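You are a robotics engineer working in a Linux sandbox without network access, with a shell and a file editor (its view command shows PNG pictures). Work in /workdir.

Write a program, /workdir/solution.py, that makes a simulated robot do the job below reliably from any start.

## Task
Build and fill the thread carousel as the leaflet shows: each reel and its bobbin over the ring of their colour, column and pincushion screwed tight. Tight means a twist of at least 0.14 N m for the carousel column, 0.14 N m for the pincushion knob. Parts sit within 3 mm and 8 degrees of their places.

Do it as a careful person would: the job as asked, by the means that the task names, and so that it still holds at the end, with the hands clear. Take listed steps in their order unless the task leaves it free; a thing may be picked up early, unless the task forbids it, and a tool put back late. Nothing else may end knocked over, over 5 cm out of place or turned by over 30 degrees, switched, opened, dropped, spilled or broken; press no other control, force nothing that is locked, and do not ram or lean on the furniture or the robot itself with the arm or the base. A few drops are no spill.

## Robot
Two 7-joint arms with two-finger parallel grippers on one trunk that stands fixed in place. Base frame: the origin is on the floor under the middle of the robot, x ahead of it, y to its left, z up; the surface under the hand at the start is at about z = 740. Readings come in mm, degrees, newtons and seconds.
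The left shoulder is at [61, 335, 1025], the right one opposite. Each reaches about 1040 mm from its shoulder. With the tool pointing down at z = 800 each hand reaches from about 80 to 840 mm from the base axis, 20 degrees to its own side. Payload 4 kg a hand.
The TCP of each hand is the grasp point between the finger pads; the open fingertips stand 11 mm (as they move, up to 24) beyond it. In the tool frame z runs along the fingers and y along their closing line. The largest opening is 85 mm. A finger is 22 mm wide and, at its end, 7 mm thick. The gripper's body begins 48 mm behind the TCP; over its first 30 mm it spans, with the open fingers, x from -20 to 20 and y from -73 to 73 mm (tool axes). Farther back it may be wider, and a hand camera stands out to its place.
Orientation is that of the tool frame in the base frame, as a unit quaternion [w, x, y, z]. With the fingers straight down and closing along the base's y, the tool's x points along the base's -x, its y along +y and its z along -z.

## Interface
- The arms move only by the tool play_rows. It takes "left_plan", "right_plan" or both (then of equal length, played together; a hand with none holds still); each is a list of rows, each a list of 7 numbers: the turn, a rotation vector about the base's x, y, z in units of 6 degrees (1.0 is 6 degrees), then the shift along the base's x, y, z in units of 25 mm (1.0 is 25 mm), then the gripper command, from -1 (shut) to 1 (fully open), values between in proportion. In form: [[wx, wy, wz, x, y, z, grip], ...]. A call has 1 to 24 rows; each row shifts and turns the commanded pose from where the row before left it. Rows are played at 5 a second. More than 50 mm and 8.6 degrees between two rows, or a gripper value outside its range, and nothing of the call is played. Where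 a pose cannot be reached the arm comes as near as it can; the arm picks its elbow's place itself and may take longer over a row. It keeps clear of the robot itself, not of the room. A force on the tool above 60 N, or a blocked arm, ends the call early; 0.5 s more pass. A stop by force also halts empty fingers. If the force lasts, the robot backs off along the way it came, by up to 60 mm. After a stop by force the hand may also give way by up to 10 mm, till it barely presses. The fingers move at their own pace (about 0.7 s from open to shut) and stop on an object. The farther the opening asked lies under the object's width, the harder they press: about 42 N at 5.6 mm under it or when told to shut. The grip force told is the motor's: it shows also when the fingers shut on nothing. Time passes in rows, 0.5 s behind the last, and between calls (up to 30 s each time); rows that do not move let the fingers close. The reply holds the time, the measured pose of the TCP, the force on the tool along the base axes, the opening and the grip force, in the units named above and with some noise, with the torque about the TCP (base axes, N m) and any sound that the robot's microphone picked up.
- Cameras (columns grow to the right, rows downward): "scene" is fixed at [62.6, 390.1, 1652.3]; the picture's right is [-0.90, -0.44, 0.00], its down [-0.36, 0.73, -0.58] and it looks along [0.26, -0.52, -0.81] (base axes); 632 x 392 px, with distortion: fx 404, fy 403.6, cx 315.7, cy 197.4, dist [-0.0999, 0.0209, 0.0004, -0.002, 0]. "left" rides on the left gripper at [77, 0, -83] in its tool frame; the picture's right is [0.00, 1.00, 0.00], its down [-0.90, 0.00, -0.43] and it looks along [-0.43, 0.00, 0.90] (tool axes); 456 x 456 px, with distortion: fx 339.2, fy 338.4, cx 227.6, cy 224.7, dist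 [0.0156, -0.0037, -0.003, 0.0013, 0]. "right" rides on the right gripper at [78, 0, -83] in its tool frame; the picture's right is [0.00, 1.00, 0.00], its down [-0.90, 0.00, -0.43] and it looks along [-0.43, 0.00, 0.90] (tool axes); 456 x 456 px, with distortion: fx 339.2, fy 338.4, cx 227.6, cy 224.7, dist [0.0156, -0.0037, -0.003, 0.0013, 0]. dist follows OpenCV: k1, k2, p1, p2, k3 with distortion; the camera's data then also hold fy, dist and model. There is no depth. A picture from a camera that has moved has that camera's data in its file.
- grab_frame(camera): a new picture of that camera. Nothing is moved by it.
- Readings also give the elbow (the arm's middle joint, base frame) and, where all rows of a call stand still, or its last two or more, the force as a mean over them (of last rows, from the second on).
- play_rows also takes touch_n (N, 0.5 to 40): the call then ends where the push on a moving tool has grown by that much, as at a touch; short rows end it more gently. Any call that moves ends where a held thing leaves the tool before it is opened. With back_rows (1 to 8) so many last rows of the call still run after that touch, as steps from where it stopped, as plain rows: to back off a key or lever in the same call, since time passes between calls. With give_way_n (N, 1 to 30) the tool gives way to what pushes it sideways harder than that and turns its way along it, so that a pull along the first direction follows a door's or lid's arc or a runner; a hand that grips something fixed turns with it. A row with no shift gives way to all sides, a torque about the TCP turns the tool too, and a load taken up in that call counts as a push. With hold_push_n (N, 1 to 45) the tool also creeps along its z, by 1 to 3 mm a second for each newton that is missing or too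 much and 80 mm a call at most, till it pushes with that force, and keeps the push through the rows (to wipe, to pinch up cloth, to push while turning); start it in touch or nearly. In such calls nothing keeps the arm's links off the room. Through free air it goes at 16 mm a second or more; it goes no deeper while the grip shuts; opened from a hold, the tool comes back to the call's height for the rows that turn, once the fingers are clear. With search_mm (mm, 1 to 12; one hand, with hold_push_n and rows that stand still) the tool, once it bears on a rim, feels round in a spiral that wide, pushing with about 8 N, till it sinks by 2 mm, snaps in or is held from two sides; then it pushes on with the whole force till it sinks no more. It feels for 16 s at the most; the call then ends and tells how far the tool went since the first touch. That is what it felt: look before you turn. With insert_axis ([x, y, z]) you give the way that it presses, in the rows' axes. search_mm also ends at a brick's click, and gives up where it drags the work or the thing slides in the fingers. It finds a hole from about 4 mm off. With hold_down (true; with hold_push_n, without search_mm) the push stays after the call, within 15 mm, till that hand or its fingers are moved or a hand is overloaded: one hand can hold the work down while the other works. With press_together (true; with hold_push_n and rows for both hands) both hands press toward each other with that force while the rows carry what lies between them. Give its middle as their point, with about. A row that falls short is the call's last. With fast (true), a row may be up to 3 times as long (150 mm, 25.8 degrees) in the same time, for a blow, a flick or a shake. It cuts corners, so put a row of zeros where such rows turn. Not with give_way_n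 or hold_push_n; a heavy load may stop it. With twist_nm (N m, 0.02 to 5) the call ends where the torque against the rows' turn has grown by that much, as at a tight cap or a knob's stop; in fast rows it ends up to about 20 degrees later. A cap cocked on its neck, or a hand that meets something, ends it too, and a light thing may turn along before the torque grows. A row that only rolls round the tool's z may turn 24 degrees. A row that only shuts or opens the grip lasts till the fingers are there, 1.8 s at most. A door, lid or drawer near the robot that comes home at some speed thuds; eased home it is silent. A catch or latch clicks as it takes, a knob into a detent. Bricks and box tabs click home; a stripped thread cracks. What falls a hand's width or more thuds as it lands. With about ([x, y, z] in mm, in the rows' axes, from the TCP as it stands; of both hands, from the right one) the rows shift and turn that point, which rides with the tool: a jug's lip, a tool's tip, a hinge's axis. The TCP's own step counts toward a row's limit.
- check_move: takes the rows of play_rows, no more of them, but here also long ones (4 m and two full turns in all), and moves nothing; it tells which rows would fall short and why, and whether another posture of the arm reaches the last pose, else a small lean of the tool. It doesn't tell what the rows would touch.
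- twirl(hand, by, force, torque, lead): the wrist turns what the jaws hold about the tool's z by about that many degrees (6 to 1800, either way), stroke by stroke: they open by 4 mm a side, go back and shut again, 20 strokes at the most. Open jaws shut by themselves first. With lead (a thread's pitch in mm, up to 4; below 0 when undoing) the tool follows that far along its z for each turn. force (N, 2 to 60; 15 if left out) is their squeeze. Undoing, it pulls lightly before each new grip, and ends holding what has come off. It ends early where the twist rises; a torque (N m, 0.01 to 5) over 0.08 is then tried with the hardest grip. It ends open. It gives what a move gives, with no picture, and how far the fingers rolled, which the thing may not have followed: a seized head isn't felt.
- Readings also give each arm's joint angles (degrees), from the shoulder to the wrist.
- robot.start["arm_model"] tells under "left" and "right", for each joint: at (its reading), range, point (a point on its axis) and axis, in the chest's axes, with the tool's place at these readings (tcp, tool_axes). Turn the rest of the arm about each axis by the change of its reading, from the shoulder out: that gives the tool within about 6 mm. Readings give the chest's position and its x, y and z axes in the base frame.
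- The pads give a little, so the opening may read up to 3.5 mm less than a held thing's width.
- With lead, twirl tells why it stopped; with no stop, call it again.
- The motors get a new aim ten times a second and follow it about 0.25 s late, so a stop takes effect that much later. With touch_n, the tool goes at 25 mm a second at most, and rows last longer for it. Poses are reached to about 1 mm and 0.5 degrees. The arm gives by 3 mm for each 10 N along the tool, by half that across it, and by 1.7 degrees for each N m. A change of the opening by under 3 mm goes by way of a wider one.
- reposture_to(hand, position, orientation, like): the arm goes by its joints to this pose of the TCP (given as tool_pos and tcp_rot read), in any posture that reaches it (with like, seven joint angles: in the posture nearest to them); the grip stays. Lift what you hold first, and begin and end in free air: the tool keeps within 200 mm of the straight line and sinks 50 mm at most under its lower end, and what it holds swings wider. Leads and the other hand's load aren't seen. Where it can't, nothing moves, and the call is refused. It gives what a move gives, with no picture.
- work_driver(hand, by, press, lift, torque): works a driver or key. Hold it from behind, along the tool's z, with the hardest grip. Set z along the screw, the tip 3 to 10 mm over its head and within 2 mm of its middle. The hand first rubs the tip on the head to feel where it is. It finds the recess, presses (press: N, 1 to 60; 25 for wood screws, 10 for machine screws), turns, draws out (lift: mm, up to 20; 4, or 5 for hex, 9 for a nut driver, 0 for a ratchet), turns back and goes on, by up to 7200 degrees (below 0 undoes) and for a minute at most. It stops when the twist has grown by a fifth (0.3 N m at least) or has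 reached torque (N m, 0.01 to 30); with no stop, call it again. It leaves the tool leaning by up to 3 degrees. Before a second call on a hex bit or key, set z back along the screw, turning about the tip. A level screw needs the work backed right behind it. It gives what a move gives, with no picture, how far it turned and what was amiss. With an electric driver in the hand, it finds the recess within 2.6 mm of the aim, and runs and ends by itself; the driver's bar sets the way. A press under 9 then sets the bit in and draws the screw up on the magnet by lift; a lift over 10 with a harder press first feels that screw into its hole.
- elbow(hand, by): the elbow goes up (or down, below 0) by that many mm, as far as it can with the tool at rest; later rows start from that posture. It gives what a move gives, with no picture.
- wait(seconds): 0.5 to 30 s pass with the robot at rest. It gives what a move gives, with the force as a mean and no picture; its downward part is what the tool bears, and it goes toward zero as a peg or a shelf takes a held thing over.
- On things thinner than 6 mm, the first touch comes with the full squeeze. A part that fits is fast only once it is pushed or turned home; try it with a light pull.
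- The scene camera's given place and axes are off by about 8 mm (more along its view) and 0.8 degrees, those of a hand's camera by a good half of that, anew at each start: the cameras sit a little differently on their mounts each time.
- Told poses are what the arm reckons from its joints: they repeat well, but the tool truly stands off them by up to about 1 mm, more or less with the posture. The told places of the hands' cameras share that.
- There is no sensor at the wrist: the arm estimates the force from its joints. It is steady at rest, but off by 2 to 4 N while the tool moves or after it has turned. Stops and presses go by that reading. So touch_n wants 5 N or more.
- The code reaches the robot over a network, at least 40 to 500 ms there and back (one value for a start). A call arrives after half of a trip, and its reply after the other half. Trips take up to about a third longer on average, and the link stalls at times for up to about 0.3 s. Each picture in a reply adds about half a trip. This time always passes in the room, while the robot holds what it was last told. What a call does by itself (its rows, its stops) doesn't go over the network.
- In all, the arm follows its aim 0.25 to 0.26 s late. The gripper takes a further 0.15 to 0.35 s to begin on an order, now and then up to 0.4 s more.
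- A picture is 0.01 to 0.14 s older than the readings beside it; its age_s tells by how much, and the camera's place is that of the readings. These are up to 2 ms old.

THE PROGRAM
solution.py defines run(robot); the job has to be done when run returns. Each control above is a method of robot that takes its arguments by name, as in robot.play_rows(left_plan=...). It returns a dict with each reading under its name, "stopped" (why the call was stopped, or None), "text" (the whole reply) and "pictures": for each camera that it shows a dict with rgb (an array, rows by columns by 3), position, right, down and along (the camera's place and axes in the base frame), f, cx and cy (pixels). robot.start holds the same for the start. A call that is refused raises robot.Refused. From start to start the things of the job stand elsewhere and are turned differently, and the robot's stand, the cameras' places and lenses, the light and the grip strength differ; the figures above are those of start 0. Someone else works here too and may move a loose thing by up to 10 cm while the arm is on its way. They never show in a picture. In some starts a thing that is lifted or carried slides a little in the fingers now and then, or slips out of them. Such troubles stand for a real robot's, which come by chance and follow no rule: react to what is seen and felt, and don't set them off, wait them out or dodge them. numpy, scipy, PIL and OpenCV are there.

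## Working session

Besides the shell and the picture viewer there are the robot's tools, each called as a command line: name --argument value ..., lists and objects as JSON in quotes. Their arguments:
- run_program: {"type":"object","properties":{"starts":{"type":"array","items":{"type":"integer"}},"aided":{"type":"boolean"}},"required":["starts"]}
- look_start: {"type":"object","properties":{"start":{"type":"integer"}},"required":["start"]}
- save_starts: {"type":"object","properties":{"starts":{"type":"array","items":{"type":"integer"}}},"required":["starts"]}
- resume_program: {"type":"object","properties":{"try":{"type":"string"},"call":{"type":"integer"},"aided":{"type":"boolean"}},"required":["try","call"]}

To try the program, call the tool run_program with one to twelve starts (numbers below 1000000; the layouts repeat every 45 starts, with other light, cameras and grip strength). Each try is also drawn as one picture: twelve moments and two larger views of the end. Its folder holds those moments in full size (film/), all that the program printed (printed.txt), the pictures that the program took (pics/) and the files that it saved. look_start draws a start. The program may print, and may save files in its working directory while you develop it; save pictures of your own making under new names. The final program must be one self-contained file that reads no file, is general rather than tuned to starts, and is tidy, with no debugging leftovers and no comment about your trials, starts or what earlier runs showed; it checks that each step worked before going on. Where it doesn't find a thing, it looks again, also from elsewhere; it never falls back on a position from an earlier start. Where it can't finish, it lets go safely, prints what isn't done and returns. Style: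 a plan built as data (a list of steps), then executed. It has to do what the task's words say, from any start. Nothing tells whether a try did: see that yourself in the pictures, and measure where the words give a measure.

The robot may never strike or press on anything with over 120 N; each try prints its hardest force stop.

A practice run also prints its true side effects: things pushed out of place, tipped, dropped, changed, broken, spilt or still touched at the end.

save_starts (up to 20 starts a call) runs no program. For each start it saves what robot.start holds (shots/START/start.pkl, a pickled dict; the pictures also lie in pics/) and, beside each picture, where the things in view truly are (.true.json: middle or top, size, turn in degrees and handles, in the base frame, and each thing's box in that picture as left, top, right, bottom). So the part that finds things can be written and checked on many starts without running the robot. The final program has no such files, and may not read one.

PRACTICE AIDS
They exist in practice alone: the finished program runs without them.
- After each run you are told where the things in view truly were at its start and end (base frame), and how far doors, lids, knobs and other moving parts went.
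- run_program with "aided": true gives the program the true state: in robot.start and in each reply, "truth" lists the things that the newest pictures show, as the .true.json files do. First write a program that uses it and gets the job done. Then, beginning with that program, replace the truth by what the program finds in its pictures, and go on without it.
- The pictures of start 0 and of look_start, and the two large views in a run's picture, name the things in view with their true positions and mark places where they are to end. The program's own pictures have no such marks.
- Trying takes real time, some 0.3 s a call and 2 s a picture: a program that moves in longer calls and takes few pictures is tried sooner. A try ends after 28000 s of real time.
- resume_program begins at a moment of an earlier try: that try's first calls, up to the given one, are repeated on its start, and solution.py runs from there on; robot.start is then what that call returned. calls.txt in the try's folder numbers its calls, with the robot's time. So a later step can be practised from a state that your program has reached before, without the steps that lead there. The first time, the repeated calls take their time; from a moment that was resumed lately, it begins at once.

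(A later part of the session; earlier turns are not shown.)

run_program --starts '[45,46,47,48,49,50,51,52,53,54,55,56]' --aided true

```text
start 45: the program ran to its end; ended at 13 s after 18 calls; force stops 0; side effects: none; picture: runs/006_start45/film.png
truly, at the start (base frame, mm): carousel foot middle [404.0, -57.0, 774.0], turned -179.0 degrees; nylon bearing washer middle [245.0, -86.0, 742.0], turned 61.0 degrees; large carousel tier middle [291.0, 152.0, 764.0], turned 22.0 degrees; small carousel tier middle [523.0, 255.0, 765.0], turned 169.0 degrees; wooden reel peg middle [509.0, -233.0, 791.0], turned -90.0 degrees; cotton reel middle [327.0, -501.0, 767.0], turned -86.0 degrees; steel bobbin middle [477.0, -320.0, 755.0], turned 92.0 degrees; wooden reel peg middle [509.0, -293.0, 791.0], turned -90.0 degrees; cotton reel middle [294.0, -226.0, 776.0], turned 126.0 degrees; steel bobbin middle [474.0, -373.0, 755.0], turned -62.0 degrees; wooden reel peg middle [509.0, -353.0, 791.0], turned -90.0 degrees; cotton reel middle [228.0, -459.0, 767.0], turned 48.0 degrees; steel bobbin middle [571.0, 3.0, 746.0], turned -107.0 degrees; wooden reel peg middle [509.0, -413.0, 791.0], turned -90.0 degrees; cotton reel middle [443.0, -172.0, 767.0], turned 51.0 degrees; steel bobbin middle [470.0, -241.0, 755.0], turned -88.0 degrees
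truly, at the end (base frame, mm): carousel foot middle [404.0, -57.0, 774.0], turned -179.0 degrees; nylon bearing washer middle [245.0, -86.0, 742.0], turned 61.0 degrees; large carousel tier middle [291.0, 152.0, 764.0], turned 22.0 degrees; small carousel tier middle [523.0, 255.0, 765.0], turned 169.0 degrees; wooden reel peg middle [509.0, -233.0, 791.0], turned -90.0 degrees; cotton reel middle [327.0, -501.0, 767.0], turned -86.0 degrees; steel bobbin middle [477.0, -320.0, 755.0], turned 92.0 degrees; wooden reel peg middle [509.0, -293.0, 791.0], turned -90.0 degrees; cotton reel middle [294.0, -226.0, 776.0], turned 126.0 degrees; steel bobbin middle [474.0, -373.0, 755.0], turned -62.0 degrees; wooden reel peg middle [509.0, -353.0, 791.0], turned -90.0 degrees; cotton reel middle [228.0, -459.0, 767.0], turned 48.0 degrees; steel bobbin middle [571.0, 3.0, 746.0], turned -107.0 degrees; wooden reel peg middle [509.0, -413.0, 791.0], turned -90.0 degrees; cotton reel middle [443.0, -172.0, 767.0], turned 51.0 degrees; steel bobbin middle [470.0, -241.0, 755.0], turned -88.0 degrees
None [310.0, 149.9, 1009.8] [310.0, -400.4, 1010.3] [-5.4, 5.2, -43.8, 109.8, 3.9, 66.5, 140.0] [45.7, -9.8, 54.1, 118.7, 8.6, 67.2, -175.3] [93.0, 339.9, 1444.0] [19.1, -383.1, 1440.0]
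None [490.2, 149.8, 1009.7] [490.0, -400.4, 1009.7] [-1.3, 28.0, -37.9, 82.8, 17.3, 75.2, 142.2] [28.8, 25.7, 57.1, 91.2, -22.1, 75.2, -148.4] [254.0, 341.2, 1397.8] [228.0, -247.0, 1402.0]
None [659.8, 149.8, 1010.1] [660.2, -399.9, 1009.4] [7.1, 51.1, -32.5, 38.7, 24.7, 94.7, 153.2] [11.1, 48.0, 49.2, 49.7, -34.3, 93.6, -155.7] [384.0, 296.0, 1292.1] [370.9, -276.1, 1303.0]
None [659.8, 429.9, 1010.7] [659.5, -129.7, 1009.7] [-23.3, 49.2, -40.8, 45.8, 29.6, 92.6, 175.3] [38.0, 63.1, 91.7, 39.2, -73.4, 111.5, -175.0] [347.1, 461.0, 1303.0] [365.0, -107.2, 1209.1]
None [489.8, 429.7, 1009.6] [489.6, -130.2, 1009.7] [-50.0, 31.1, -59.3, 87.5, 27.2, 76.8, 168.1] [67.7, 55.7, 101.0, 84.2, -56.2, 102.2, -156.3] [189.8, 499.0, 1388.1] [205.0, -10.0, 1257.1]
None [309.5, 429.7, 1010.1] [310.0, -129.7, 1010.1] [-100.3, 25.7, -103.6, 114.8, 26.1, 73.3, 167.3] [96.7, 54.2, 120.9, 110.7, -45.1, 100.4, -151.4] [15.1, 502.0, 1406.9] [35.2, 14.0, 1266.8]
24.350661277770996

start 46: the program ran to its end; ended at 15 s after 18 calls; force stops 0; side effects: none; picture: runs/006_start46/film.png
truly, at the start (base frame, mm): carousel foot middle [633.0, 108.0, 774.0], turned -10.0 degrees; nylon bearing washer middle [731.0, -272.0, 742.0], turned 159.0 degrees; large carousel tier middle [447.0, 422.0, 764.0], turned -8.0 degrees; small carousel tier middle [681.0, 492.0, 765.0], turned -95.0 degrees; wooden reel peg middle [659.0, -33.0, 791.0], turned -90.0 degrees; cotton reel middle [431.0, 167.0, 767.0], turned -154.0 degrees; steel bobbin middle [391.0, -154.0, 751.0], turned -66.0 degrees; wooden reel peg middle [659.0, -93.0, 791.0], turned -90.0 degrees; cotton reel middle [760.0, 117.0, 767.0], turned -108.0 degrees; steel bobbin middle [749.0, -68.0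, 746.0], turned 47.0 degrees; wooden reel peg middle [659.0, -153.0, 791.0], turned -90.0 degrees; cotton reel middle [440.0, -34.0, 776.0], turned 12.0 degrees; steel bobbin middle [604.0, -273.0, 746.0], turned -104.0 degrees; wooden reel peg middle [659.0, -213.0, 791.0], turned -90.0 degrees; cotton reel middle [479.0, -277.0, 767.0], turned -142.0 degrees; steel bobbin middle [364.0, -207.0, 746.0], turned 166.0 degrees
truly, at the end (base frame, mm): carousel foot middle [633.0, 108.0, 774.0], turned -10.0 degrees; nylon bearing washer middle [731.0, -272.0, 742.0], turned 159.0 degrees; large carousel tier middle [447.0, 422.0, 764.0], turned -8.0 degrees; small carousel tier middle [681.0, 492.0, 765.0], turned -95.0 degrees; wooden reel peg middle [659.0, -33.0, 791.0], turned -90.0 degrees; cotton reel middle [431.0, 167.0, 767.0], turned -154.0 degrees; steel bobbin middle [391.0, -154.0, 751.0], turned -66.0 degrees; wooden reel peg middle [659.0, -93.0, 791.0], turned -90.0 degrees; cotton reel middle [760.0, 117.0, 767.0], turned -108.0 degrees; steel bobbin middle [749.0, -68.0, 746.0], turned 47.0 degrees; wooden reel peg middle [659.0, -153.0, 791.0], turned -90.0 degrees; cotton reel middle [440.0, -34.0, 776.0], turned 12.0 degrees; steel bobbin middle [604.0, -273.0, 746.0], turned -104.0 degrees; wooden reel peg middle [659.0, -213.0, 791.0], turned -90.0 degrees; cotton reel middle [479.0, -277.0, 767.0], turned -142.0 degrees; steel bobbin middle [364.0, -207.0, 746.0], turned 166.0 degrees
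None [310.4, 150.5, 1009.8] [310.5, -399.0, 1010.8] [0.8, 4.6, -36.9, 109.9, 3.1, 66.5, 141.2] [-102.6, 18.7, -104.3, 115.8, 19.3, 70.0, 170.8] [90.0, 335.9, 1445.0] [19.2, -453.0, 1424.9]
None [490.7, 150.5, 1009.3] [490.4, -399.2, 1010.0] [2.2, 26.8, -31.7, 82.9, 14.2, 74.5, 145.1] [-50.3, 35.5, -69.8, 88.2, 33.6, 80.1, 158.1] [247.0, 329.1, 1402.0] [206.1, -520.0, 1371.0]
None [661.0, 150.3, 1009.9] [660.7, -399.6, 1010.0] [8.5, 50.5, -27.3, 38.5, 20.8, 94.1, 155.0] [-24.7, 53.0, -57.8, 46.4, 42.8, 96.2, 166.7] [380.0, 288.9, 1295.1] [359.1, -477.0, 1281.9]
None [660.8, 430.3, 1010.1] [660.0, -128.8, 1009.4] [-23.1, 49.4, -40.5, 45.4, 29.6, 92.7, 175.7] [5.4, 56.3, -54.1, 35.6, 43.2, 99.7, 146.1] [348.0, 461.1, 1301.9] [407.0, -305.1, 1262.1]
None [491.2, 430.0, 1009.7] [490.6, -130.0, 1009.9] [-48.9, 30.6, -57.3, 87.1, 26.2, 76.7, 169.3] [-10.1, 38.1, -64.0, 80.6, 34.0, 82.1, 126.6] [192.1, 492.8, 1390.2] [309.1, -384.0, 1359.8]
None [311.0, 430.0, 1009.2] [309.6, -129.6, 1009.6] [-100.1, 24.6, -102.1, 114.6, 25.3, 72.7, 168.9] [-24.0, 18.5, -78.9, 107.7, 19.5, 69.8, 118.8] [17.0, 493.9, 1409.9] [172.1, -392.1, 1426.1]
25.09641146659851

start 47: the program ran to its end; ended at 20 s after 18 calls; force stops 0; side effects: none; picture: runs/006_start47/film.png
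truly, at the start (base frame, mm): carousel foot middle [570.0, 18.0, 774.0], turned 105.0 degrees; nylon bearing washer middle [401.0, -41.0, 742.0], turned -9.0 degrees; large carousel tier middle [472.0, 262.0, 764.0], turned -86.0 degrees; small carousel tier middle [515.0, 461.0, 756.0], turned -23.0 degrees; wooden reel peg middle [659.0, -133.0, 791.0], turned -90.0 degrees; cotton reel middle [734.0, -88.0, 767.0], turned -64.0 degrees; steel bobbin middle [582.0, -422.0, 746.0], turned -36.0 degrees; wooden reel peg middle [659.0, -193.0, 791.0], turned -90.0 degrees; cotton reel middle [719.0, 67.0, 767.0], turned 20.0 degrees; steel bobbin middle [382.0, -128.0, 746.0], turned -130.0 degrees; wooden reel peg middle [659.0, -253.0, 791.0], turned -90.0 degrees; cotton reel middle [636.0, -396.0, 767.0], turned 80.0 degrees; steel bobbin middle [630.0, 157.0, 755.0], turned 34.0 degrees; wooden reel peg middle [659.0, -313.0, 791.0], turned -90.0 degrees; cotton reel middle [502.0, -390.0, 755.0], turned -179.0 degrees; steel bobbin middle [727.0, -402.0, 746.0], turned -115.0 degrees
truly, at the end (base frame, mm): carousel foot middle [570.0, 18.0, 774.0], turned 105.0 degrees; nylon bearing washer middle [401.0, -41.0, 742.0], turned -9.0 degrees; large carousel tier middle [472.0, 262.0, 764.0], turned -86.0 degrees; small carousel tier middle [515.0, 461.0, 756.0], turned -23.0 degrees; wooden reel peg middle [659.0, -133.0, 791.0], turned -90.0 degrees; cotton reel middle [734.0, -88.0, 767.0], turned -64.0 degrees; steel bobbin middle [582.0, -422.0, 746.0], turned -36.0 degrees; wooden reel peg middle [659.0, -193.0, 791.0], turned -90.0 degrees; cotton reel middle [719.0, 67.0, 767.0], turned 20.0 degrees; steel bobbin middle [382.0, -128.0, 746.0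], turned -130.0 degrees; wooden reel peg middle [659.0, -253.0, 791.0], turned -90.0 degrees; cotton reel middle [636.0, -396.0, 767.0], turned 80.0 degrees; steel bobbin middle [630.0, 157.0, 755.0], turned 34.0 degrees; wooden reel peg middle [659.0, -313.0, 791.0], turned -90.0 degrees; cotton reel middle [502.0, -390.0, 755.0], turned -179.0 degrees; steel bobbin middle [727.0, -402.0, 746.0], turned -115.0 degrees
None [309.9, 150.2, 1010.3] [310.2, -400.3, 1010.2] [-5.6, 5.2, -44.1, 109.7, 4.0, 66.6, 140.0] [-96.7, 25.8, -106.2, 115.9, 25.8, 73.4, 160.9] [93.0, 340.0, 1444.0] [25.8, -505.0, 1406.0]
None [491.0, 150.3, 1010.3] [490.1, -400.2, 1010.0] [-1.4, 28.2, -38.1, 82.5, 17.5, 75.5, 142.1] [-51.2, 36.7, -72.1, 88.2, 35.1, 81.0, 156.8] [254.9, 342.1, 1398.1] [207.1, -528.1, 1366.1]
None [660.3, 149.9, 1009.7] [660.5, -400.2, 1010.3] [7.1, 51.3, -32.6, 38.4, 24.9, 94.9, 153.2] [-25.2, 53.5, -59.6, 46.7, 44.2, 96.6, 166.1] [384.1, 296.1, 1291.0] [359.1, -480.0, 1280.0]
None [659.4, 430.2, 1010.4] [660.5, -129.8, 1010.2] [-23.3, 49.1, -40.5, 45.9, 29.3, 92.4, 175.5] [5.1, 56.5, -55.2, 35.6, 44.1, 99.9, 145.9] [346.9, 461.1, 1302.9] [407.1, -307.0, 1261.0]
None [489.6, 429.6, 1010.3] [489.9, -129.6, 1010.0] [-50.1, 31.2, -59.4, 87.4, 27.1, 76.9, 168.1] [-10.7, 38.7, -65.6, 80.8, 35.1, 82.5, 125.6] [190.0, 499.1, 1388.1] [312.0, -386.9, 1357.0]
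None [310.1, 429.9, 1010.4] [309.3, -130.2, 1009.6] [-100.3, 25.8, -103.4, 114.7, 26.1, 73.3, 167.4] [-25.0, 20.2, -81.6, 107.7, 21.3, 70.5, 116.5] [15.0, 502.0, 1405.7] [182.1, -399.0, 1422.1]
32.880990743637085

start 48: the program ran to its end; ended at 15 s after 18 calls; force stops 0; side effects: none; picture: runs/006_start48/film.png
truly, at the start (base frame, mm): carousel foot middle [463.0, 20.0, 774.0], turned -95.0 degrees; nylon bearing washer middle [606.0, -260.0, 748.0], turned 57.0 degrees; large carousel tier middle [345.0, 356.0, 764.0], turned -154.0 degrees; small carousel tier middle [549.0, 412.0, 762.0], turned 63.0 degrees; wooden reel peg middle [559.0, -133.0, 791.0], turned -90.0 degrees; cotton reel middle [460.0, -163.0, 776.0], turned -176.0 degrees; steel bobbin middle [302.0, -115.0, 755.0], turned 93.0 degrees; wooden reel peg middle [559.0, -193.0, 791.0], turned -90.0 degrees; cotton reel middle [360.0, -316.0, 776.0], turned -138.0 degrees; steel bobbin middle [482.0, -399.0, 746.0], turned -104.0 degrees; wooden reel peg middle [559.0, -253.0, 791.0], turned -90.0 degrees; cotton reel middle [288.0, -373.0, 767.0], turned -51.0 degrees; steel bobbin middle [279.0, 21.0, 746.0], turned 145.0 degrees; wooden reel peg middle [559.0, -313.0, 791.0], turned -90.0 degrees; cotton reel middle [370.0, -239.0, 776.0], turned 124.0 degrees; steel bobbin middle [466.0, -295.0, 755.0], turned 153.0 degrees
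truly, at the end (base frame, mm): carousel foot middle [463.0, 20.0, 774.0], turned -95.0 degrees; nylon bearing washer middle [606.0, -260.0, 748.0], turned 57.0 degrees; large carousel tier middle [345.0, 356.0, 764.0], turned -154.0 degrees; small carousel tier middle [549.0, 412.0, 762.0], turned 63.0 degrees; wooden reel peg middle [559.0, -133.0, 791.0], turned -90.0 degrees; cotton reel middle [460.0, -163.0, 776.0], turned -176.0 degrees; steel bobbin middle [302.0, -115.0, 755.0], turned 93.0 degrees; wooden reel peg middle [559.0, -193.0, 791.0], turned -90.0 degrees; cotton reel middle [360.0, -316.0, 776.0], turned -138.0 degrees; steel bobbin middle [482.0, -399.0, 746.0], turned -104.0 degrees; wooden reel peg middle [559.0, -253.0, 791.0], turned -90.0 degrees; cotton reel middle [288.0, -373.0, 767.0], turned -51.0 degrees; steel bobbin middle [279.0, 21.0, 746.0], turned 145.0 degrees; wooden reel peg middle [559.0, -313.0, 791.0], turned -90.0 degrees; cotton reel middle [370.0, -239.0, 776.0], turned 124.0 degrees; steel bobbin middle [466.0, -295.0, 755.0], turned 153.0 degrees
None [309.7, 149.7, 1010.5] [309.7, -400.2, 1010.4] [-25.2, 9.7, -68.3, 109.4, 9.7, 67.2, 133.6] [-100.2, 22.0, -105.2, 115.9, 22.4, 71.4, 166.4] [114.9, 366.0, 1440.9] [20.0, -477.0, 1416.9]
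None [490.3, 150.0, 1010.0] [490.0, -400.0, 1009.7] [-10.3, 33.4, -55.6, 82.5, 27.3, 78.3, 134.0] [-51.5, 37.3, -73.2, 88.4, 35.9, 81.2, 156.0] [281.9, 379.1, 1379.2] [207.9, -532.1, 1363.1]
None [660.1, 149.7, 1009.8] [660.0, -400.1, 1009.4] [3.8, 53.8, -47.0, 38.2, 36.3, 97.2, 149.2] [-25.4, 53.7, -60.5, 46.8, 44.9, 96.7, 165.7] [396.9, 314.9, 1276.9] [360.1, -482.0, 1278.0]
None [660.0, 430.7, 1010.4] [659.9, -129.4, 1010.1] [-25.5, 51.4, -49.8, 45.3, 36.7, 94.7, 172.6] [4.9, 56.7, -56.1, 35.7, 44.8, 100.0, 145.5] [351.1, 477.0, 1290.9] [408.0, -307.9, 1259.9]
None [489.8, 429.4, 1010.1] [489.8, -130.0, 1009.8] [-49.5, 30.9, -58.5, 87.3, 26.9, 76.9, 168.6] [-11.2, 39.5, -67.3, 80.8, 36.2, 83.1, 124.7] [190.9, 496.2, 1388.0] [316.1, -390.0, 1353.0]
None [309.6, 429.9, 1009.9] [309.8, -130.3, 1009.5] [-99.1, 27.3, -104.1, 114.7, 27.5, 74.2, 165.5] [-25.3, 21.2, -82.7, 107.7, 22.3, 70.9, 115.4] [17.2, 512.9, 1402.0] [186.8, -402.2, 1419.0]
24.597492456436157

start 49: the program ran to its end; ended at 18 s after 18 calls; force stops 0; side effects: none; picture: runs/006_start49/film.png
truly, at the start (base frame, mm): carousel foot middle [493.0, 21.0, 774.0], turned 64.0 degrees; nylon bearing washer middle [706.0, -171.0, 742.0], turned -29.0 degrees; large carousel tier middle [421.0, 326.0, 764.0], turned 90.0 degrees; small carousel tier middle [642.0, 365.0, 764.0], turned -100.0 degrees; wooden reel peg middle [609.0, -133.0, 791.0], turned -90.0 degrees; cotton reel middle [569.0, -127.0, 776.0], turned -83.0 degrees; steel bobbin middle [636.0, 57.0, 746.0], turned 24.0 degrees; wooden reel peg middle [609.0, -193.0, 791.0], turned -90.0 degrees; cotton reel middle [675.0, 201.0, 755.0], turned -86.0 degrees; steel bobbin middle [377.0, -165.0, 755.0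], turned -133.0 degrees; wooden reel peg middle [609.0, -253.0, 791.0], turned -90.0 degrees; cotton reel middle [463.0, -176.0, 776.0], turned 62.0 degrees; steel bobbin middle [317.0, -147.0, 746.0], turned 9.0 degrees; wooden reel peg middle [609.0, -313.0, 791.0], turned -90.0 degrees; cotton reel middle [634.0, 107.0, 767.0], turned 35.0 degrees; steel bobbin middle [568.0, -183.0, 755.0], turned 132.0 degrees
truly, at the end (base frame, mm): carousel foot middle [493.0, 21.0, 774.0], turned 64.0 degrees; nylon bearing washer middle [706.0, -171.0, 742.0], turned -29.0 degrees; large carousel tier middle [421.0, 326.0, 764.0], turned 90.0 degrees; small carousel tier middle [642.0, 365.0, 764.0], turned -100.0 degrees; wooden reel peg middle [609.0, -133.0, 791.0], turned -90.0 degrees; cotton reel middle [569.0, -127.0, 776.0], turned -83.0 degrees; steel bobbin middle [636.0, 57.0, 746.0], turned 24.0 degrees; wooden reel peg middle [609.0, -193.0, 791.0], turned -90.0 degrees; cotton reel middle [675.0, 201.0, 755.0], turned -86.0 degrees; steel bobbin middle [377.0, -165.0, 755.0], turned -133.0 degrees; wooden reel peg middle [609.0, -253.0, 791.0], turned -90.0 degrees; cotton reel middle [463.0, -176.0, 776.0], turned 62.0 degrees; steel bobbin middle [317.0, -147.0, 746.0], turned 9.0 degrees; wooden reel peg middle [609.0, -313.0, 791.0], turned -90.0 degrees; cotton reel middle [634.0, 107.0, 767.0], turned 35.0 degrees; steel bobbin middle [568.0, -183.0, 755.0], turned 132.0 degrees
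None [309.6, 150.0, 1009.4] [309.7, -399.3, 1009.8] [0.8, 4.5, -37.1, 110.1, 3.1, 66.3, 141.0] [-99.0, 23.0, -105.3, 115.9, 23.2, 71.8, 164.9] [89.0, 336.2, 1445.1] [22.1, -484.9, 1415.1]
None [490.3, 150.4, 1009.1] [490.5, -400.2, 1009.1] [2.1, 26.7, -31.9, 83.1, 14.3, 74.3, 144.8] [-51.0, 36.4, -71.4, 88.3, 34.7, 80.5, 157.2] [246.1, 329.9, 1402.0] [206.9, -526.0, 1367.0]
None [660.0, 150.0, 1009.1] [660.5, -399.4, 1009.7] [8.4, 50.4, -27.5, 38.9, 20.9, 93.9, 154.7] [-25.1, 53.3, -59.1, 46.8, 43.8, 96.3, 166.2] [380.1, 289.0, 1294.9] [359.0, -479.0, 1280.1]
None [659.4, 431.2, 1009.9] [659.9, -129.1, 1009.6] [-23.5, 49.3, -41.0, 45.9, 29.8, 92.5, 175.3] [5.1, 56.6, -55.4, 35.7, 44.2, 99.9, 145.8] [347.0, 462.2, 1303.0] [407.9, -307.1, 1260.9]
None [489.7, 430.1, 1009.9] [489.5, -129.7, 1009.8] [-50.2, 31.3, -59.7, 87.5, 27.5, 76.9, 167.9] [-10.7, 38.6, -65.5, 81.0, 35.0, 82.3, 125.7] [190.1, 500.0, 1387.1] [312.1, -387.0, 1356.9]
None [309.2, 430.4, 1009.3] [310.0, -130.0, 1009.4] [-99.3, 27.1, -104.1, 114.9, 27.4, 74.0, 165.4] [-24.8, 19.6, -80.7, 107.7, 20.7, 70.1, 117.5] [17.0, 512.1, 1401.9] [178.1, -396.8, 1423.0]
31.726903200149536

start 50: the program ran to its end; ended at 12 s after 18 calls; force stops 0; side effects: none; picture: runs/006_start50/film.png
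truly, at the start (base frame, mm): carousel foot middle [465.0, 21.0, 774.0], turned -131.0 degrees; nylon bearing washer middle [469.0, -181.0, 751.0], turned -101.0 degrees; large carousel tier middle [317.0, 302.0, 764.0], turned -54.0 degrees; small carousel tier middle [523.0, 401.0, 764.0], turned 11.0 degrees; wooden reel peg middle [509.0, -133.0, 791.0], turned -90.0 degrees; cotton reel middle [597.0, -229.0, 767.0], turned -158.0 degrees; steel bobbin middle [278.0, -241.0, 755.0], turned -95.0 degrees; wooden reel peg middle [509.0, -193.0, 791.0], turned -90.0 degrees; cotton reel middle [251.0, 11.0, 767.0], turned -1.0 degrees; steel bobbin middle [287.0, -291.0, 755.0], turned -164.0 degrees; wooden reel peg middle [509.0, -253.0, 791.0], turned -90.0 degrees; cotton reel middle [392.0, -385.0, 767.0], turned -152.0 degrees; steel bobbin middle [585.0, -140.0, 746.0], turned 74.0 degrees; wooden reel peg middle [509.0, -313.0, 791.0], turned -90.0 degrees; cotton reel middle [580.0, -350.0, 767.0], turned -57.0 degrees; steel bobbin middle [565.0, -298.0, 746.0], turned 103.0 degrees
truly, at the end (base frame, mm): carousel foot middle [465.0, 21.0, 774.0], turned -131.0 degrees; nylon bearing washer middle [469.0, -181.0, 751.0], turned -101.0 degrees; large carousel tier middle [317.0, 302.0, 764.0], turned -54.0 degrees; small carousel tier middle [523.0, 401.0, 764.0], turned 11.0 degrees; wooden reel peg middle [509.0, -133.0, 791.0], turned -90.0 degrees; cotton reel middle [597.0, -229.0, 767.0], turned -158.0 degrees; steel bobbin middle [278.0, -241.0, 755.0], turned -95.0 degrees; wooden reel peg middle [509.0, -193.0, 791.0], turned -90.0 degrees; cotton reel middle [251.0, 11.0, 767.0], turned -1.0 degrees; steel bobbin middle [287.0, -291.0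, 755.0], turned -164.0 degrees; wooden reel peg middle [509.0, -253.0, 791.0], turned -90.0 degrees; cotton reel middle [392.0, -385.0, 767.0], turned -152.0 degrees; steel bobbin middle [585.0, -140.0, 746.0], turned 74.0 degrees; cotton reel middle [580.0, -350.0, 767.0], turned -57.0 degrees; china thimble middle [413.0, -219.0, 761.0], turned 115.0 degrees; china thimble middle [628.0, -22.0, 752.0], turned 175.0 degrees
None [310.1, 149.7, 1009.8] [309.1, -400.5, 1010.5] [-5.4, 5.2, -44.0, 109.8, 4.1, 66.5, 139.8] [-87.8, 37.7, -111.7, 116.0, 35.0, 81.6, 145.3] [92.9, 340.0, 1444.0] [56.1, -583.0, 1360.9]
None [490.7, 150.3, 1009.6] [489.9, -400.6, 1009.6] [-1.5, 28.1, -38.1, 82.7, 17.5, 75.3, 142.2] [-53.2, 43.6, -83.2, 88.3, 43.3, 86.6, 149.3] [255.0, 341.8, 1397.8] [222.9, -565.1, 1334.0]
None [660.5, 150.0, 1010.5] [659.7, -400.7, 1009.9] [7.0, 51.1, -32.7, 38.6, 24.9, 94.7, 153.2] [-27.0, 56.8, -70.7, 47.0, 53.2, 99.9, 162.6] [384.0, 297.0, 1291.9] [365.9, -497.1, 1260.0]
None [660.3, 430.0, 1010.2] [659.6, -130.8, 1010.0] [-23.2, 49.3, -40.6, 45.6, 29.6, 92.6, 175.5] [3.3, 59.1, -67.0, 36.1, 54.1, 102.5, 142.9] [347.8, 461.2, 1301.9] [418.1, -318.1, 1246.0]
None [489.7, 429.7, 1010.0] [489.3, -130.8, 1010.1] [-50.0, 31.2, -59.4, 87.4, 27.3, 76.9, 168.1] [-13.4, 44.6, -76.9, 80.9, 43.2, 87.5, 119.1] [190.0, 499.1, 1388.1] [340.1, -408.0, 1328.9]
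None [309.7, 429.9, 1009.7] [309.1, -130.8, 1010.1] [-99.2, 26.9, -103.9, 114.8, 27.3, 74.0, 165.6] [-25.5, 29.4, -92.1, 107.8, 30.6, 75.6, 104.7] [17.0, 510.8, 1403.1] [235.9, -427.0, 1393.9]
26.525760412216187

start 51: the program ran to its end; ended at 15 s after 18 calls; force stops 0; side effects: none; picture: runs/006_start51/film.png
truly, at the start (base frame, mm): carousel foot middle [535.0, -16.0, 774.0], turned -95.0 degrees; nylon bearing washer middle [348.0, -474.0, 742.0], turned -16.0 degrees; large carousel tier middle [400.0, 314.0, 764.0], turned 37.0 degrees; small carousel tier middle [625.0, 319.0, 765.0], turned 91.0 degrees; wooden reel peg middle [609.0, -183.0, 791.0], turned -90.0 degrees; cotton reel middle [647.0, -101.0, 755.0], turned -179.0 degrees; steel bobbin middle [542.0, -142.0, 751.0], turned 6.0 degrees; wooden reel peg middle [609.0, -243.0, 791.0], turned -90.0 degrees; cotton reel middle [355.0, -350.0, 776.0], turned -141.0 degrees; steel bobbin middle [484.0, -438.0, 746.0], turned 161.0 degrees; wooden reel peg middle [609.0, -303.0, 791.0], turned -90.0 degrees; cotton reel middle [569.0, -392.0, 776.0], turned 149.0 degrees; steel bobbin middle [414.0, -347.0, 755.0], turned 130.0 degrees; wooden reel peg middle [609.0, -363.0, 791.0], turned -90.0 degrees; cotton reel middle [382.0, -60.0, 767.0], turned 179.0 degrees; steel bobbin middle [496.0, -261.0, 755.0], turned -169.0 degrees
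truly, at the end (base frame, mm): carousel foot middle [535.0, -16.0, 774.0], turned -95.0 degrees; nylon bearing washer middle [348.0, -474.0, 742.0], turned -16.0 degrees; large carousel tier middle [400.0, 314.0, 764.0], turned 37.0 degrees; small carousel tier middle [625.0, 319.0, 765.0], turned 91.0 degrees; wooden reel peg middle [609.0, -183.0, 791.0], turned -90.0 degrees; cotton reel middle [647.0, -101.0, 755.0], turned -179.0 degrees; steel bobbin middle [542.0, -142.0, 751.0], turned 6.0 degrees; wooden reel peg middle [609.0, -243.0, 791.0], turned -90.0 degrees; cotton reel middle [355.0, -350.0, 776.0], turned -141.0 degrees; steel bobbin middle [484.0, -438.0, 746.0], turned 161.0 degrees; wooden reel peg middle [609.0, -303.0, 791.0], turned -90.0 degrees; cotton reel middle [569.0, -392.0, 776.0], turned 149.0 degrees; steel bobbin middle [414.0, -347.0, 755.0], turned 130.0 degrees; wooden reel peg middle [609.0, -363.0, 791.0], turned -90.0 degrees; cotton reel middle [382.0, -60.0, 767.0], turned 179.0 degrees; steel bobbin middle [496.0, -261.0, 755.0], turned -169.0 degrees
None [310.1, 150.3, 1009.9] [309.7, -400.8, 1010.0] [4.7, 4.1, -32.6, 110.1, 2.4, 66.4, 141.8] [37.6, -8.0, 48.0, 118.6, 6.5, 66.9, -172.1] [87.0, 334.0, 1444.8] [22.0, -368.9, 1441.8]
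None [490.1, 149.6, 1009.9] [489.7, -400.6, 1009.9] [4.5, 26.0, -28.0, 83.0, 12.3, 74.1, 146.6] [24.8, 23.7, 50.0, 91.1, -18.6, 74.1, -151.7] [241.8, 322.0, 1403.9] [220.9, -263.9, 1408.1]
None [660.0, 149.6, 1009.5] [659.7, -400.8, 1009.7] [9.7, 49.7, -22.6, 39.0, 17.1, 93.5, 156.2] [9.5, 46.9, 44.0, 49.6, -30.4, 92.5, -157.6] [375.9, 282.2, 1299.1] [367.0, -285.8, 1309.1]
None [659.5, 430.3, 1010.3] [660.0, -129.8, 1010.0] [-23.4, 49.2, -40.9, 45.9, 29.7, 92.5, 175.3] [37.8, 62.7, 90.3, 39.0, -72.2, 111.0, -175.4] [346.8, 462.0, 1303.0] [364.9, -108.0, 1212.1]
None [489.4, 429.4, 1009.9] [489.6, -130.7, 1010.7] [-50.0, 31.1, -59.3, 87.6, 27.2, 76.8, 168.1] [67.8, 55.0, 100.3, 84.0, -55.5, 101.7, -156.9] [189.8, 498.0, 1388.1] [203.1, -12.0, 1261.1]
None [309.8, 429.8, 1010.0] [309.5, -129.9, 1010.5] [-100.1, 25.7, -103.4, 114.7, 26.2, 73.3, 167.3] [97.7, 52.8, 119.8, 110.6, -44.4, 99.0, -153.0] [16.0, 501.9, 1406.9] [30.1, 7.0, 1274.9]
26.290416717529297

start 52: the program ran to its end; ended at 17 s after 18 calls; force stops 0; side effects: none; picture: runs/006_start52/film.png
truly, at the start (base frame, mm): carousel foot middle [478.0, 25.0, 774.0], turned -88.0 degrees; nylon bearing washer middle [641.0, -228.0, 742.0], turned -21.0 degrees; large carousel tier middle [362.0, 320.0, 764.0], turned 68.0 degrees; small carousel tier middle [539.0, 395.0, 765.0], turned -20.0 degrees; wooden reel peg middle [559.0, -133.0, 791.0], turned -90.0 degrees; cotton reel middle [407.0, -235.0, 776.0], turned -177.0 degrees; steel bobbin middle [521.0, -138.0, 755.0], turned -24.0 degrees; wooden reel peg middle [559.0, -193.0, 791.0], turned -90.0 degrees; cotton reel middle [627.0, 36.0, 767.0], turned -121.0 degrees; steel bobbin middle [363.0, -82.0, 750.0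], turned 177.0 degrees; wooden reel peg middle [559.0, -253.0, 791.0], turned -90.0 degrees; cotton reel middle [355.0, -40.0, 767.0], turned 50.0 degrees; steel bobbin middle [366.0, -317.0, 755.0], turned -138.0 degrees; wooden reel peg middle [559.0, -313.0, 791.0], turned -90.0 degrees; cotton reel middle [337.0, -394.0, 767.0], turned -6.0 degrees; steel bobbin middle [275.0, -158.0, 746.0], turned -68.0 degrees
truly, at the end (base frame, mm): carousel foot middle [478.0, 25.0, 774.0], turned -88.0 degrees; nylon bearing washer middle [641.0, -228.0, 742.0], turned -21.0 degrees; large carousel tier middle [362.0, 320.0, 764.0], turned 68.0 degrees; small carousel tier middle [539.0, 395.0, 765.0], turned -20.0 degrees; wooden reel peg middle [559.0, -133.0, 791.0], turned -90.0 degrees; cotton reel middle [407.0, -235.0, 776.0], turned -177.0 degrees; steel bobbin middle [521.0, -138.0, 755.0], turned -24.0 degrees; wooden reel peg middle [559.0, -193.0, 791.0], turned -90.0 degrees; cotton reel middle [627.0, 36.0, 767.0], turned -121.0 degrees; steel bobbin middle [363.0, -82.0, 750.0], turned 177.0 degrees; wooden reel peg middle [559.0, -253.0, 791.0], turned -90.0 degrees; cotton reel middle [355.0, -40.0, 767.0], turned 50.0 degrees; steel bobbin middle [366.0, -317.0, 755.0], turned -138.0 degrees; wooden reel peg middle [559.0, -313.0, 791.0], turned -90.0 degrees; cotton reel middle [337.0, -394.0, 767.0], turned -6.0 degrees; steel bobbin middle [275.0, -158.0, 746.0], turned -68.0 degrees
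None [310.1, 149.3, 1010.0] [309.4, -400.0, 1009.4] [12.5, 3.7, -24.4, 110.2, 1.7, 66.4, 142.3] [-93.1, 30.4, -108.2, 116.1, 29.8, 76.2, 154.5] [85.0, 329.9, 1444.9] [35.0, -536.9, 1391.1]
None [490.2, 150.4, 1009.6] [489.9, -399.8, 1009.9] [9.3, 24.8, -20.2, 83.3, 8.7, 73.5, 149.7] [-52.3, 39.2, -76.6, 88.5, 38.4, 82.7, 153.7] [233.0, 308.0, 1407.9] [212.0, -543.1, 1355.2]
None [660.0, 149.9, 1009.6] [660.4, -399.5, 1009.5] [11.6, 49.0, -16.0, 39.2, 12.1, 93.0, 158.2] [-25.9, 54.6, -63.5, 46.8, 47.4, 97.5, 164.7] [371.0, 272.1, 1302.0] [362.0, -486.0, 1272.9]
None [660.2, 429.9, 1010.1] [659.2, -129.8, 1009.1] [-23.2, 49.2, -40.7, 45.8, 29.6, 92.5, 175.3] [4.2, 57.2, -59.5, 36.5, 47.6, 100.4, 144.4] [348.0, 461.1, 1303.1] [410.8, -313.0, 1256.9]
None [489.2, 429.4, 1009.3] [489.6, -129.5, 1009.6] [-50.1, 31.1, -59.4, 87.7, 27.3, 76.8, 167.9] [-11.8, 40.6, -69.6, 81.0, 38.0, 83.9, 123.2] [190.1, 499.0, 1388.0] [322.1, -394.0, 1348.2]
None [309.9, 429.8, 1009.7] [309.0, -130.3, 1009.5] [-100.0, 25.7, -103.3, 114.8, 26.2, 73.3, 167.2] [-25.7, 23.7, -86.1, 107.9, 25.1, 72.1, 111.8] [16.0, 502.1, 1407.0] [202.0, -411.0, 1412.9]
27.094276666641235

start 53: the program ran to its end; ended at 16 s after 18 calls; force stops 0; side effects: none; picture: runs/006_start53/film.png
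truly, at the start (base frame, mm): carousel foot middle [587.0, 73.0, 774.0], turned -96.0 degrees; nylon bearing washer middle [741.0, -250.0, 742.0], turned -131.0 degrees; large carousel tier middle [469.0, 379.0, 764.0], turned 135.0 degrees; small carousel tier middle [661.0, 449.0, 764.0], turned -23.0 degrees; wooden reel peg middle [659.0, -83.0, 791.0], turned -90.0 degrees; cotton reel middle [422.0, -142.0, 776.0], turned -89.0 degrees; steel bobbin middle [747.0, -117.0, 746.0], turned -86.0 degrees; wooden reel peg middle [659.0, -143.0, 791.0], turned -90.0 degrees; cotton reel middle [560.0, 217.0, 776.0], turned 10.0 degrees; steel bobbin middle [594.0, -294.0, 755.0], turned 136.0 degrees; wooden reel peg middle [659.0, -203.0, 791.0], turned -90.0 degrees; cotton reel middle [746.0, -171.0, 755.0], turned -87.0 degrees; steel bobbin middle [401.0, 71.0, 746.0], turned -40.0 degrees; wooden reel peg middle [659.0, -263.0, 791.0], turned -90.0 degrees; cotton reel middle [378.0, -58.0, 767.0], turned 156.0 degrees; steel bobbin middle [541.0, -67.0, 755.0], turned -98.0 degrees
truly, at the end (base frame, mm): carousel foot middle [587.0, 73.0, 774.0], turned -96.0 degrees; nylon bearing washer middle [741.0, -250.0, 742.0], turned -131.0 degrees; large carousel tier middle [469.0, 379.0, 764.0], turned 135.0 degrees; small carousel tier middle [661.0, 449.0, 764.0], turned -23.0 degrees; wooden reel peg middle [659.0, -83.0, 791.0], turned -90.0 degrees; cotton reel middle [422.0, -142.0, 776.0], turned -89.0 degrees; steel bobbin middle [747.0, -117.0, 746.0], turned -86.0 degrees; wooden reel peg middle [659.0, -143.0, 791.0], turned -90.0 degrees; cotton reel middle [560.0, 217.0, 776.0], turned 10.0 degrees; steel bobbin middle [594.0, -294.0,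 755.0], turned 136.0 degrees; wooden reel peg middle [659.0, -203.0, 791.0], turned -90.0 degrees; cotton reel middle [746.0, -171.0, 755.0], turned -87.0 degrees; steel bobbin middle [401.0, 71.0, 746.0], turned -40.0 degrees; wooden reel peg middle [659.0, -263.0, 791.0], turned -90.0 degrees; cotton reel middle [378.0, -58.0, 767.0], turned 156.0 degrees; steel bobbin middle [541.0, -67.0, 755.0], turned -98.0 degrees
None [309.8, 149.6, 1009.8] [309.1, -399.9, 1010.7] [-30.9, 16.2, -80.7, 109.3, 17.1, 68.9, 124.3] [-102.7, 19.4, -104.8, 115.9, 19.9, 70.3, 170.2] [149.9, 396.0, 1430.9] [17.1, -457.9, 1423.9]
None [489.9, 149.2, 1009.8] [489.7, -400.6, 1009.7] [-13.0, 36.8, -63.5, 82.3, 32.7, 81.1, 129.1] [-50.8, 35.8, -70.4, 88.3, 33.9, 80.2, 157.9] [299.1, 394.1, 1364.8] [205.2, -522.9, 1370.1]
None [660.1, 149.4, 1009.8] [659.9, -399.7, 1010.4] [2.7, 55.3, -53.6, 38.0, 41.9, 98.7, 147.2] [-24.9, 53.0, -58.3, 46.7, 43.1, 96.2, 166.5] [403.1, 321.8, 1267.9] [357.9, -477.9, 1282.1]
None [659.7, 428.8, 1010.2] [659.8, -130.1, 1010.3] [-27.0, 53.4, -57.7, 45.4, 43.0, 96.5, 169.7] [5.2, 56.1, -54.0, 35.9, 43.0, 99.5, 146.2] [354.0, 490.0, 1280.3] [406.2, -306.9, 1263.9]
None [490.4, 429.7, 1010.2] [489.4, -130.6, 1010.1] [-53.3, 35.8, -68.7, 87.0, 33.4, 80.3, 162.5] [-10.6, 38.4, -65.0, 80.9, 34.6, 82.3, 126.1] [197.1, 529.0, 1369.9] [310.9, -386.0, 1358.2]
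None [310.0, 429.8, 1010.2] [308.9, -130.1, 1009.9] [-100.2, 25.5, -103.1, 114.6, 25.8, 73.3, 167.8] [-24.5, 19.0, -79.9, 107.7, 20.0, 70.1, 118.2] [15.8, 500.1, 1407.0] [175.0, -394.0, 1425.1]
29.31479573249817

start 54: the program ran to its end; ended at 14 s after 18 calls; force stops 0; side effects: none; picture: runs/006_start54/film.png
truly, at the start (base frame, mm): carousel foot middle [631.0, 93.0, 774.0], turned -93.0 degrees; nylon bearing washer middle [482.0, 96.0, 742.0], turned 131.0 degrees; large carousel tier middle [513.0, 345.0, 764.0], turned 63.0 degrees; small carousel tier middle [709.0, 427.0, 765.0], turned 91.0 degrees; wooden reel peg middle [709.0, -83.0, 791.0], turned -90.0 degrees; cotton reel middle [775.0, -156.0, 767.0], turned 127.0 degrees; steel bobbin middle [518.0, -241.0, 755.0], turned -133.0 degrees; wooden reel peg middle [709.0, -143.0, 791.0], turned -90.0 degrees; cotton reel middle [696.0, -12.0, 755.0], turned 174.0 degrees; steel bobbin middle [602.0, -210.0, 755.0], turned 40.0 degrees; wooden reel peg middle [709.0, -203.0, 791.0], turned -90.0 degrees; cotton reel middle [438.0, -17.0, 767.0], turned 12.0 degrees; steel bobbin middle [511.0, -32.0, 750.0], turned -1.0 degrees; wooden reel peg middle [709.0, -263.0, 791.0], turned -90.0 degrees; cotton reel middle [618.0, -261.0, 776.0], turned 105.0 degrees; steel bobbin middle [501.0, -305.0, 751.0], turned 121.0 degrees
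truly, at the end (base frame, mm): carousel foot middle [631.0, 93.0, 774.0], turned -93.0 degrees; nylon bearing washer middle [482.0, 96.0, 742.0], turned 131.0 degrees; large carousel tier middle [513.0, 345.0, 764.0], turned 63.0 degrees; small carousel tier middle [709.0, 427.0, 765.0], turned 91.0 degrees; wooden reel peg middle [709.0, -83.0, 791.0], turned -90.0 degrees; cotton reel middle [775.0, -156.0, 767.0], turned 127.0 degrees; steel bobbin middle [518.0, -241.0, 755.0], turned -133.0 degrees; wooden reel peg middle [709.0, -143.0, 791.0], turned -90.0 degrees; cotton reel middle [696.0, -12.0, 755.0], turned 174.0 degrees; steel bobbin middle [602.0, -210.0, 755.0], turned 40.0 degrees; wooden reel peg middle [709.0, -203.0, 791.0], turned -90.0 degrees; cotton reel middle [438.0, -17.0, 767.0], turned 12.0 degrees; steel bobbin middle [511.0, -32.0, 750.0], turned -1.0 degrees; wooden reel peg middle [709.0, -263.0, 791.0], turned -90.0 degrees; cotton reel middle [618.0, -261.0, 776.0], turned 105.0 degrees; steel bobbin middle [501.0, -305.0, 751.0], turned 121.0 degrees
None [309.7, 150.1, 1010.0] [309.0, -400.3, 1009.8] [-11.5, 5.9, -50.8, 109.7, 5.0, 66.5, 138.8] [-102.4, 19.8, -104.9, 116.1, 20.3, 70.2, 169.7] [95.8, 344.9, 1443.9] [17.1, -461.0, 1423.0]
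None [490.0, 150.0, 1009.7] [489.7, -400.4, 1009.4] [-4.4, 29.4, -43.5, 82.7, 20.4, 75.9, 139.6] [-51.1, 36.0, -71.0, 88.5, 34.2, 80.1, 157.7] [262.1, 353.0, 1393.0] [205.0, -525.0, 1369.0]
None [660.2, 149.6, 1009.7] [659.8, -400.7, 1010.4] [6.0, 51.9, -37.1, 38.6, 28.4, 95.3, 151.8] [-25.3, 53.0, -58.8, 47.1, 43.3, 96.0, 166.4] [387.9, 302.0, 1287.0] [356.9, -480.2, 1282.0]
None [659.8, 430.0, 1010.0] [659.4, -130.7, 1010.1] [-23.4, 49.3, -41.0, 45.8, 29.8, 92.5, 175.2] [4.9, 56.1, -54.6, 36.3, 43.4, 99.4, 145.8] [347.0, 461.8, 1302.0] [406.0, -309.0, 1263.9]
None [489.7, 429.4, 1009.8] [490.0, -130.1, 1010.3] [-50.2, 31.4, -59.7, 87.5, 27.4, 77.0, 167.8] [-10.6, 38.4, -65.1, 80.8, 34.7, 82.3, 125.9] [191.1, 499.9, 1387.1] [310.9, -386.1, 1358.1]
None [310.1, 429.8, 1009.8] [309.6, -130.6, 1010.0] [-99.0, 27.3, -104.0, 114.7, 27.5, 74.2, 165.2] [-24.8, 19.2, -80.3, 107.7, 20.3, 70.1, 117.9] [18.0, 513.1, 1401.0] [175.0, -394.9, 1424.0]
28.54300355911255

start 55: the program ran to its end; ended at 14 s after 18 calls; force stops 0; side effects: none; picture: runs/006_start55/film.png
truly, at the start (base frame, mm): carousel foot middle [381.0, -23.0, 774.0], turned -100.0 degrees; nylon bearing washer middle [280.0, -444.0, 742.0], turned -16.0 degrees; large carousel tier middle [308.0, 232.0, 764.0], turned -45.0 degrees; small carousel tier middle [503.0, 375.0, 761.0], turned 168.0 degrees; wooden reel peg middle [509.0, -183.0, 791.0], turned -90.0 degrees; cotton reel middle [607.0, -267.0, 767.0], turned -146.0 degrees; steel bobbin middle [586.0, -377.0, 746.0], turned 33.0 degrees; wooden reel peg middle [509.0, -243.0, 791.0], turned -90.0 degrees; cotton reel middle [503.0, 7.0, 767.0], turned 104.0 degrees; steel bobbin middle [234.0, -289.0, 746.0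], turned -178.0 degrees; wooden reel peg middle [509.0, -303.0, 791.0], turned -90.0 degrees; cotton reel middle [274.0, -168.0, 776.0], turned 82.0 degrees; steel bobbin middle [503.0, -85.0, 746.0], turned 17.0 degrees; wooden reel peg middle [509.0, -363.0, 791.0], turned -90.0 degrees; cotton reel middle [617.0, -112.0, 755.0], turned -7.0 degrees; steel bobbin middle [277.0, -220.0, 755.0], turned 125.0 degrees
truly, at the end (base frame, mm): carousel foot middle [381.0, -23.0, 774.0], turned -100.0 degrees; nylon bearing washer middle [280.0, -444.0, 742.0], turned -16.0 degrees; large carousel tier middle [308.0, 232.0, 764.0], turned -45.0 degrees; small carousel tier middle [503.0, 375.0, 761.0], turned 168.0 degrees; wooden reel peg middle [509.0, -183.0, 791.0], turned -90.0 degrees; cotton reel middle [607.0, -267.0, 767.0], turned -146.0 degrees; wooden reel peg middle [509.0, -243.0, 791.0], turned -90.0 degrees; cotton reel middle [503.0, 7.0, 767.0], turned 104.0 degrees; steel bobbin middle [234.0, -289.0, 746.0], turned -178.0 degrees; cotton reel middle [274.0, -168.0, 776.0], turned 82.0 degrees; steel bobbin middle [503.0, -85.0, 746.0], turned 17.0 degrees; wooden reel peg middle [509.0, -363.0, 791.0], turned -90.0 degrees; cotton reel middle [617.0, -112.0, 755.0], turned -7.0 degrees; steel bobbin middle [277.0, -220.0, 755.0], turned 125.0 degrees; china thimble middle [477.0, -352.0, 761.0], turned -127.0 degrees; china thimble middle [217.0, -347.0, 749.0], turned 70.0 degrees
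None [309.8, 150.1, 1010.1] [309.9, -400.1, 1010.1] [-17.6, 7.5, -58.4, 109.4, 7.0, 67.0, 136.7] [-96.0, 26.7, -106.7, 116.0, 26.7, 73.9, 159.6] [105.3, 353.1, 1442.8] [27.0, -511.0, 1402.9]
None [490.2, 150.3, 1009.7] [489.8, -399.5, 1009.7] [-7.2, 31.2, -49.2, 82.6, 23.8, 77.1, 136.8] [-51.4, 37.1, -73.0, 88.4, 35.7, 81.2, 156.1] [270.8, 364.2, 1386.9] [208.0, -531.0, 1363.9]
None [660.0, 150.3, 1009.5] [660.1, -399.8, 1009.8] [4.9, 52.7, -41.8, 38.7, 32.3, 96.0, 150.5] [-25.4, 53.6, -60.4, 46.9, 44.8, 96.6, 165.7] [391.2, 309.1, 1282.9] [359.0, -481.9, 1279.0]
None [659.8, 430.5, 1009.7] [660.2, -130.0, 1010.2] [-23.9, 49.6, -42.7, 45.9, 31.2, 92.8, 174.8] [4.9, 56.6, -55.9, 35.8, 44.6, 99.9, 145.7] [347.9, 464.9, 1301.1] [408.0, -308.0, 1261.0]
None [490.2, 429.6, 1010.0] [489.4, -130.0, 1010.2] [-50.1, 31.3, -59.5, 87.4, 27.4, 76.9, 168.0] [-11.0, 38.9, -66.3, 81.0, 35.5, 82.6, 125.3] [191.1, 499.0, 1386.9] [312.8, -388.1, 1355.9]
None [310.1, 430.0, 1010.4] [309.5, -130.6, 1010.1] [-100.2, 25.8, -103.5, 114.7, 26.2, 73.3, 167.3] [-25.3, 20.9, -82.7, 107.7, 22.2, 70.9, 115.6] [15.9, 502.1, 1406.1] [185.8, -401.9, 1420.1]
26.426507711410522

start 56: the program ran to its end; ended at 21 s after 18 calls; force stops 0; side effects: none; picture: runs/006_start56/film.png
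truly, at the start (base frame, mm): carousel foot middle [413.0, 29.0, 774.0], turned -95.0 degrees; nylon bearing washer middle [360.0, -135.0, 751.0], turned 104.0 degrees; large carousel tier middle [296.0, 337.0, 764.0], turned 133.0 degrees; small carousel tier middle [478.0, 420.0, 762.0], turned 172.0 degrees; wooden reel peg middle [509.0, -133.0, 791.0], turned -90.0 degrees; cotton reel middle [252.0, -1.0, 767.0], turned 94.0 degrees; steel bobbin middle [389.0, -227.0, 755.0], turned 96.0 degrees; wooden reel peg middle [509.0, -193.0, 791.0], turned -90.0 degrees; cotton reel middle [265.0, 158.0, 776.0], turned 75.0 degrees; steel bobbin middle [366.0, -355.0, 751.0], turned -149.0 degrees; wooden reel peg middle [509.0, -253.0, 791.0], turned -90.0 degrees; cotton reel middle [229.0, -312.0, 767.0], turned 19.0 degrees; steel bobbin middle [232.0, 84.0, 746.0], turned 71.0 degrees; wooden reel peg middle [509.0, -313.0, 791.0], turned -90.0 degrees; cotton reel middle [468.0, -61.0, 755.0], turned -177.0 degrees; steel bobbin middle [225.0, -256.0, 746.0], turned 52.0 degrees
truly, at the end (base frame, mm): carousel foot middle [413.0, 29.0, 774.0], turned -95.0 degrees; nylon bearing washer middle [360.0, -135.0, 751.0], turned 104.0 degrees; large carousel tier middle [296.0, 337.0, 764.0], turned 133.0 degrees; small carousel tier middle [478.0, 420.0, 762.0], turned 172.0 degrees; wooden reel peg middle [509.0, -133.0, 791.0], turned -90.0 degrees; cotton reel middle [252.0, -1.0, 767.0], turned 94.0 degrees; steel bobbin middle [389.0, -227.0, 755.0], turned 96.0 degrees; wooden reel peg middle [509.0, -193.0, 791.0], turned -90.0 degrees; cotton reel middle [265.0, 158.0, 776.0], turned 75.0 degrees; steel bobbin middle [366.0, -355.0, 751.0],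 turned -149.0 degrees; wooden reel peg middle [509.0, -253.0, 791.0], turned -90.0 degrees; cotton reel middle [229.0, -312.0, 767.0], turned 19.0 degrees; steel bobbin middle [232.0, 84.0, 746.0], turned 71.0 degrees; wooden reel peg middle [509.0, -313.0, 791.0], turned -90.0 degrees; cotton reel middle [468.0, -61.0, 755.0], turned -177.0 degrees; steel bobbin middle [225.0, -256.0, 746.0], turned 52.0 degrees
None [310.1, 149.7, 1009.8] [309.2, -400.2, 1009.7] [-3.7, 5.1, -42.0, 109.8, 3.7, 66.5, 140.2] [-92.9, 30.9, -108.4, 116.1, 30.0, 76.5, 154.1] [92.0, 339.0, 1444.1] [35.0, -540.0, 1389.1]
None [490.1, 149.9, 1009.7] [489.9, -399.9, 1009.4] [-0.5, 27.6, -36.4, 82.9, 16.5, 75.0, 142.9] [-52.4, 39.6, -77.1, 88.4, 38.7, 82.9, 153.5] [251.9, 338.1, 1399.1] [213.2, -544.9, 1353.1]
None [660.0, 149.2, 1009.3] [660.0, -400.2, 1009.6] [7.5, 51.0, -31.2, 38.6, 23.8, 94.6, 153.6] [-26.1, 54.7, -63.8, 46.9, 47.5, 97.6, 164.7] [382.8, 293.9, 1291.9] [362.1, -487.1, 1273.1]
None [660.9, 428.7, 1009.5] [659.9, -130.9, 1010.8] [-23.0, 49.3, -40.3, 45.7, 29.4, 92.5, 175.4] [4.2, 57.3, -59.6, 35.9, 47.7, 100.7, 144.9] [348.1, 459.9, 1302.0] [411.2, -312.9, 1256.9]
None [491.4, 429.7, 1010.7] [490.4, -130.1, 1010.5] [-48.7, 30.5, -57.0, 87.0, 25.9, 76.6, 169.3] [-12.1, 41.2, -70.7, 80.7, 38.6, 84.6, 122.9] [191.1, 492.1, 1389.9] [325.1, -397.0, 1345.1]
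None [310.5, 429.8, 1010.4] [309.8, -130.8, 1009.9] [-100.6, 24.4, -102.5, 114.6, 25.0, 72.7, 168.9] [-25.9, 24.0, -86.4, 107.7, 25.3, 72.3, 111.8] [15.9, 493.2, 1411.1] [203.9, -412.1, 1412.0]
32.98756814002991
```

```bash
cd /workdir; ls runs
```

```text
002_start1
005_start0
006_start45
006_start46
006_start47
006_start48
006_start49
006_start50
006_start51
006_start52
006_start53
006_start54
006_start55
006_start56
```

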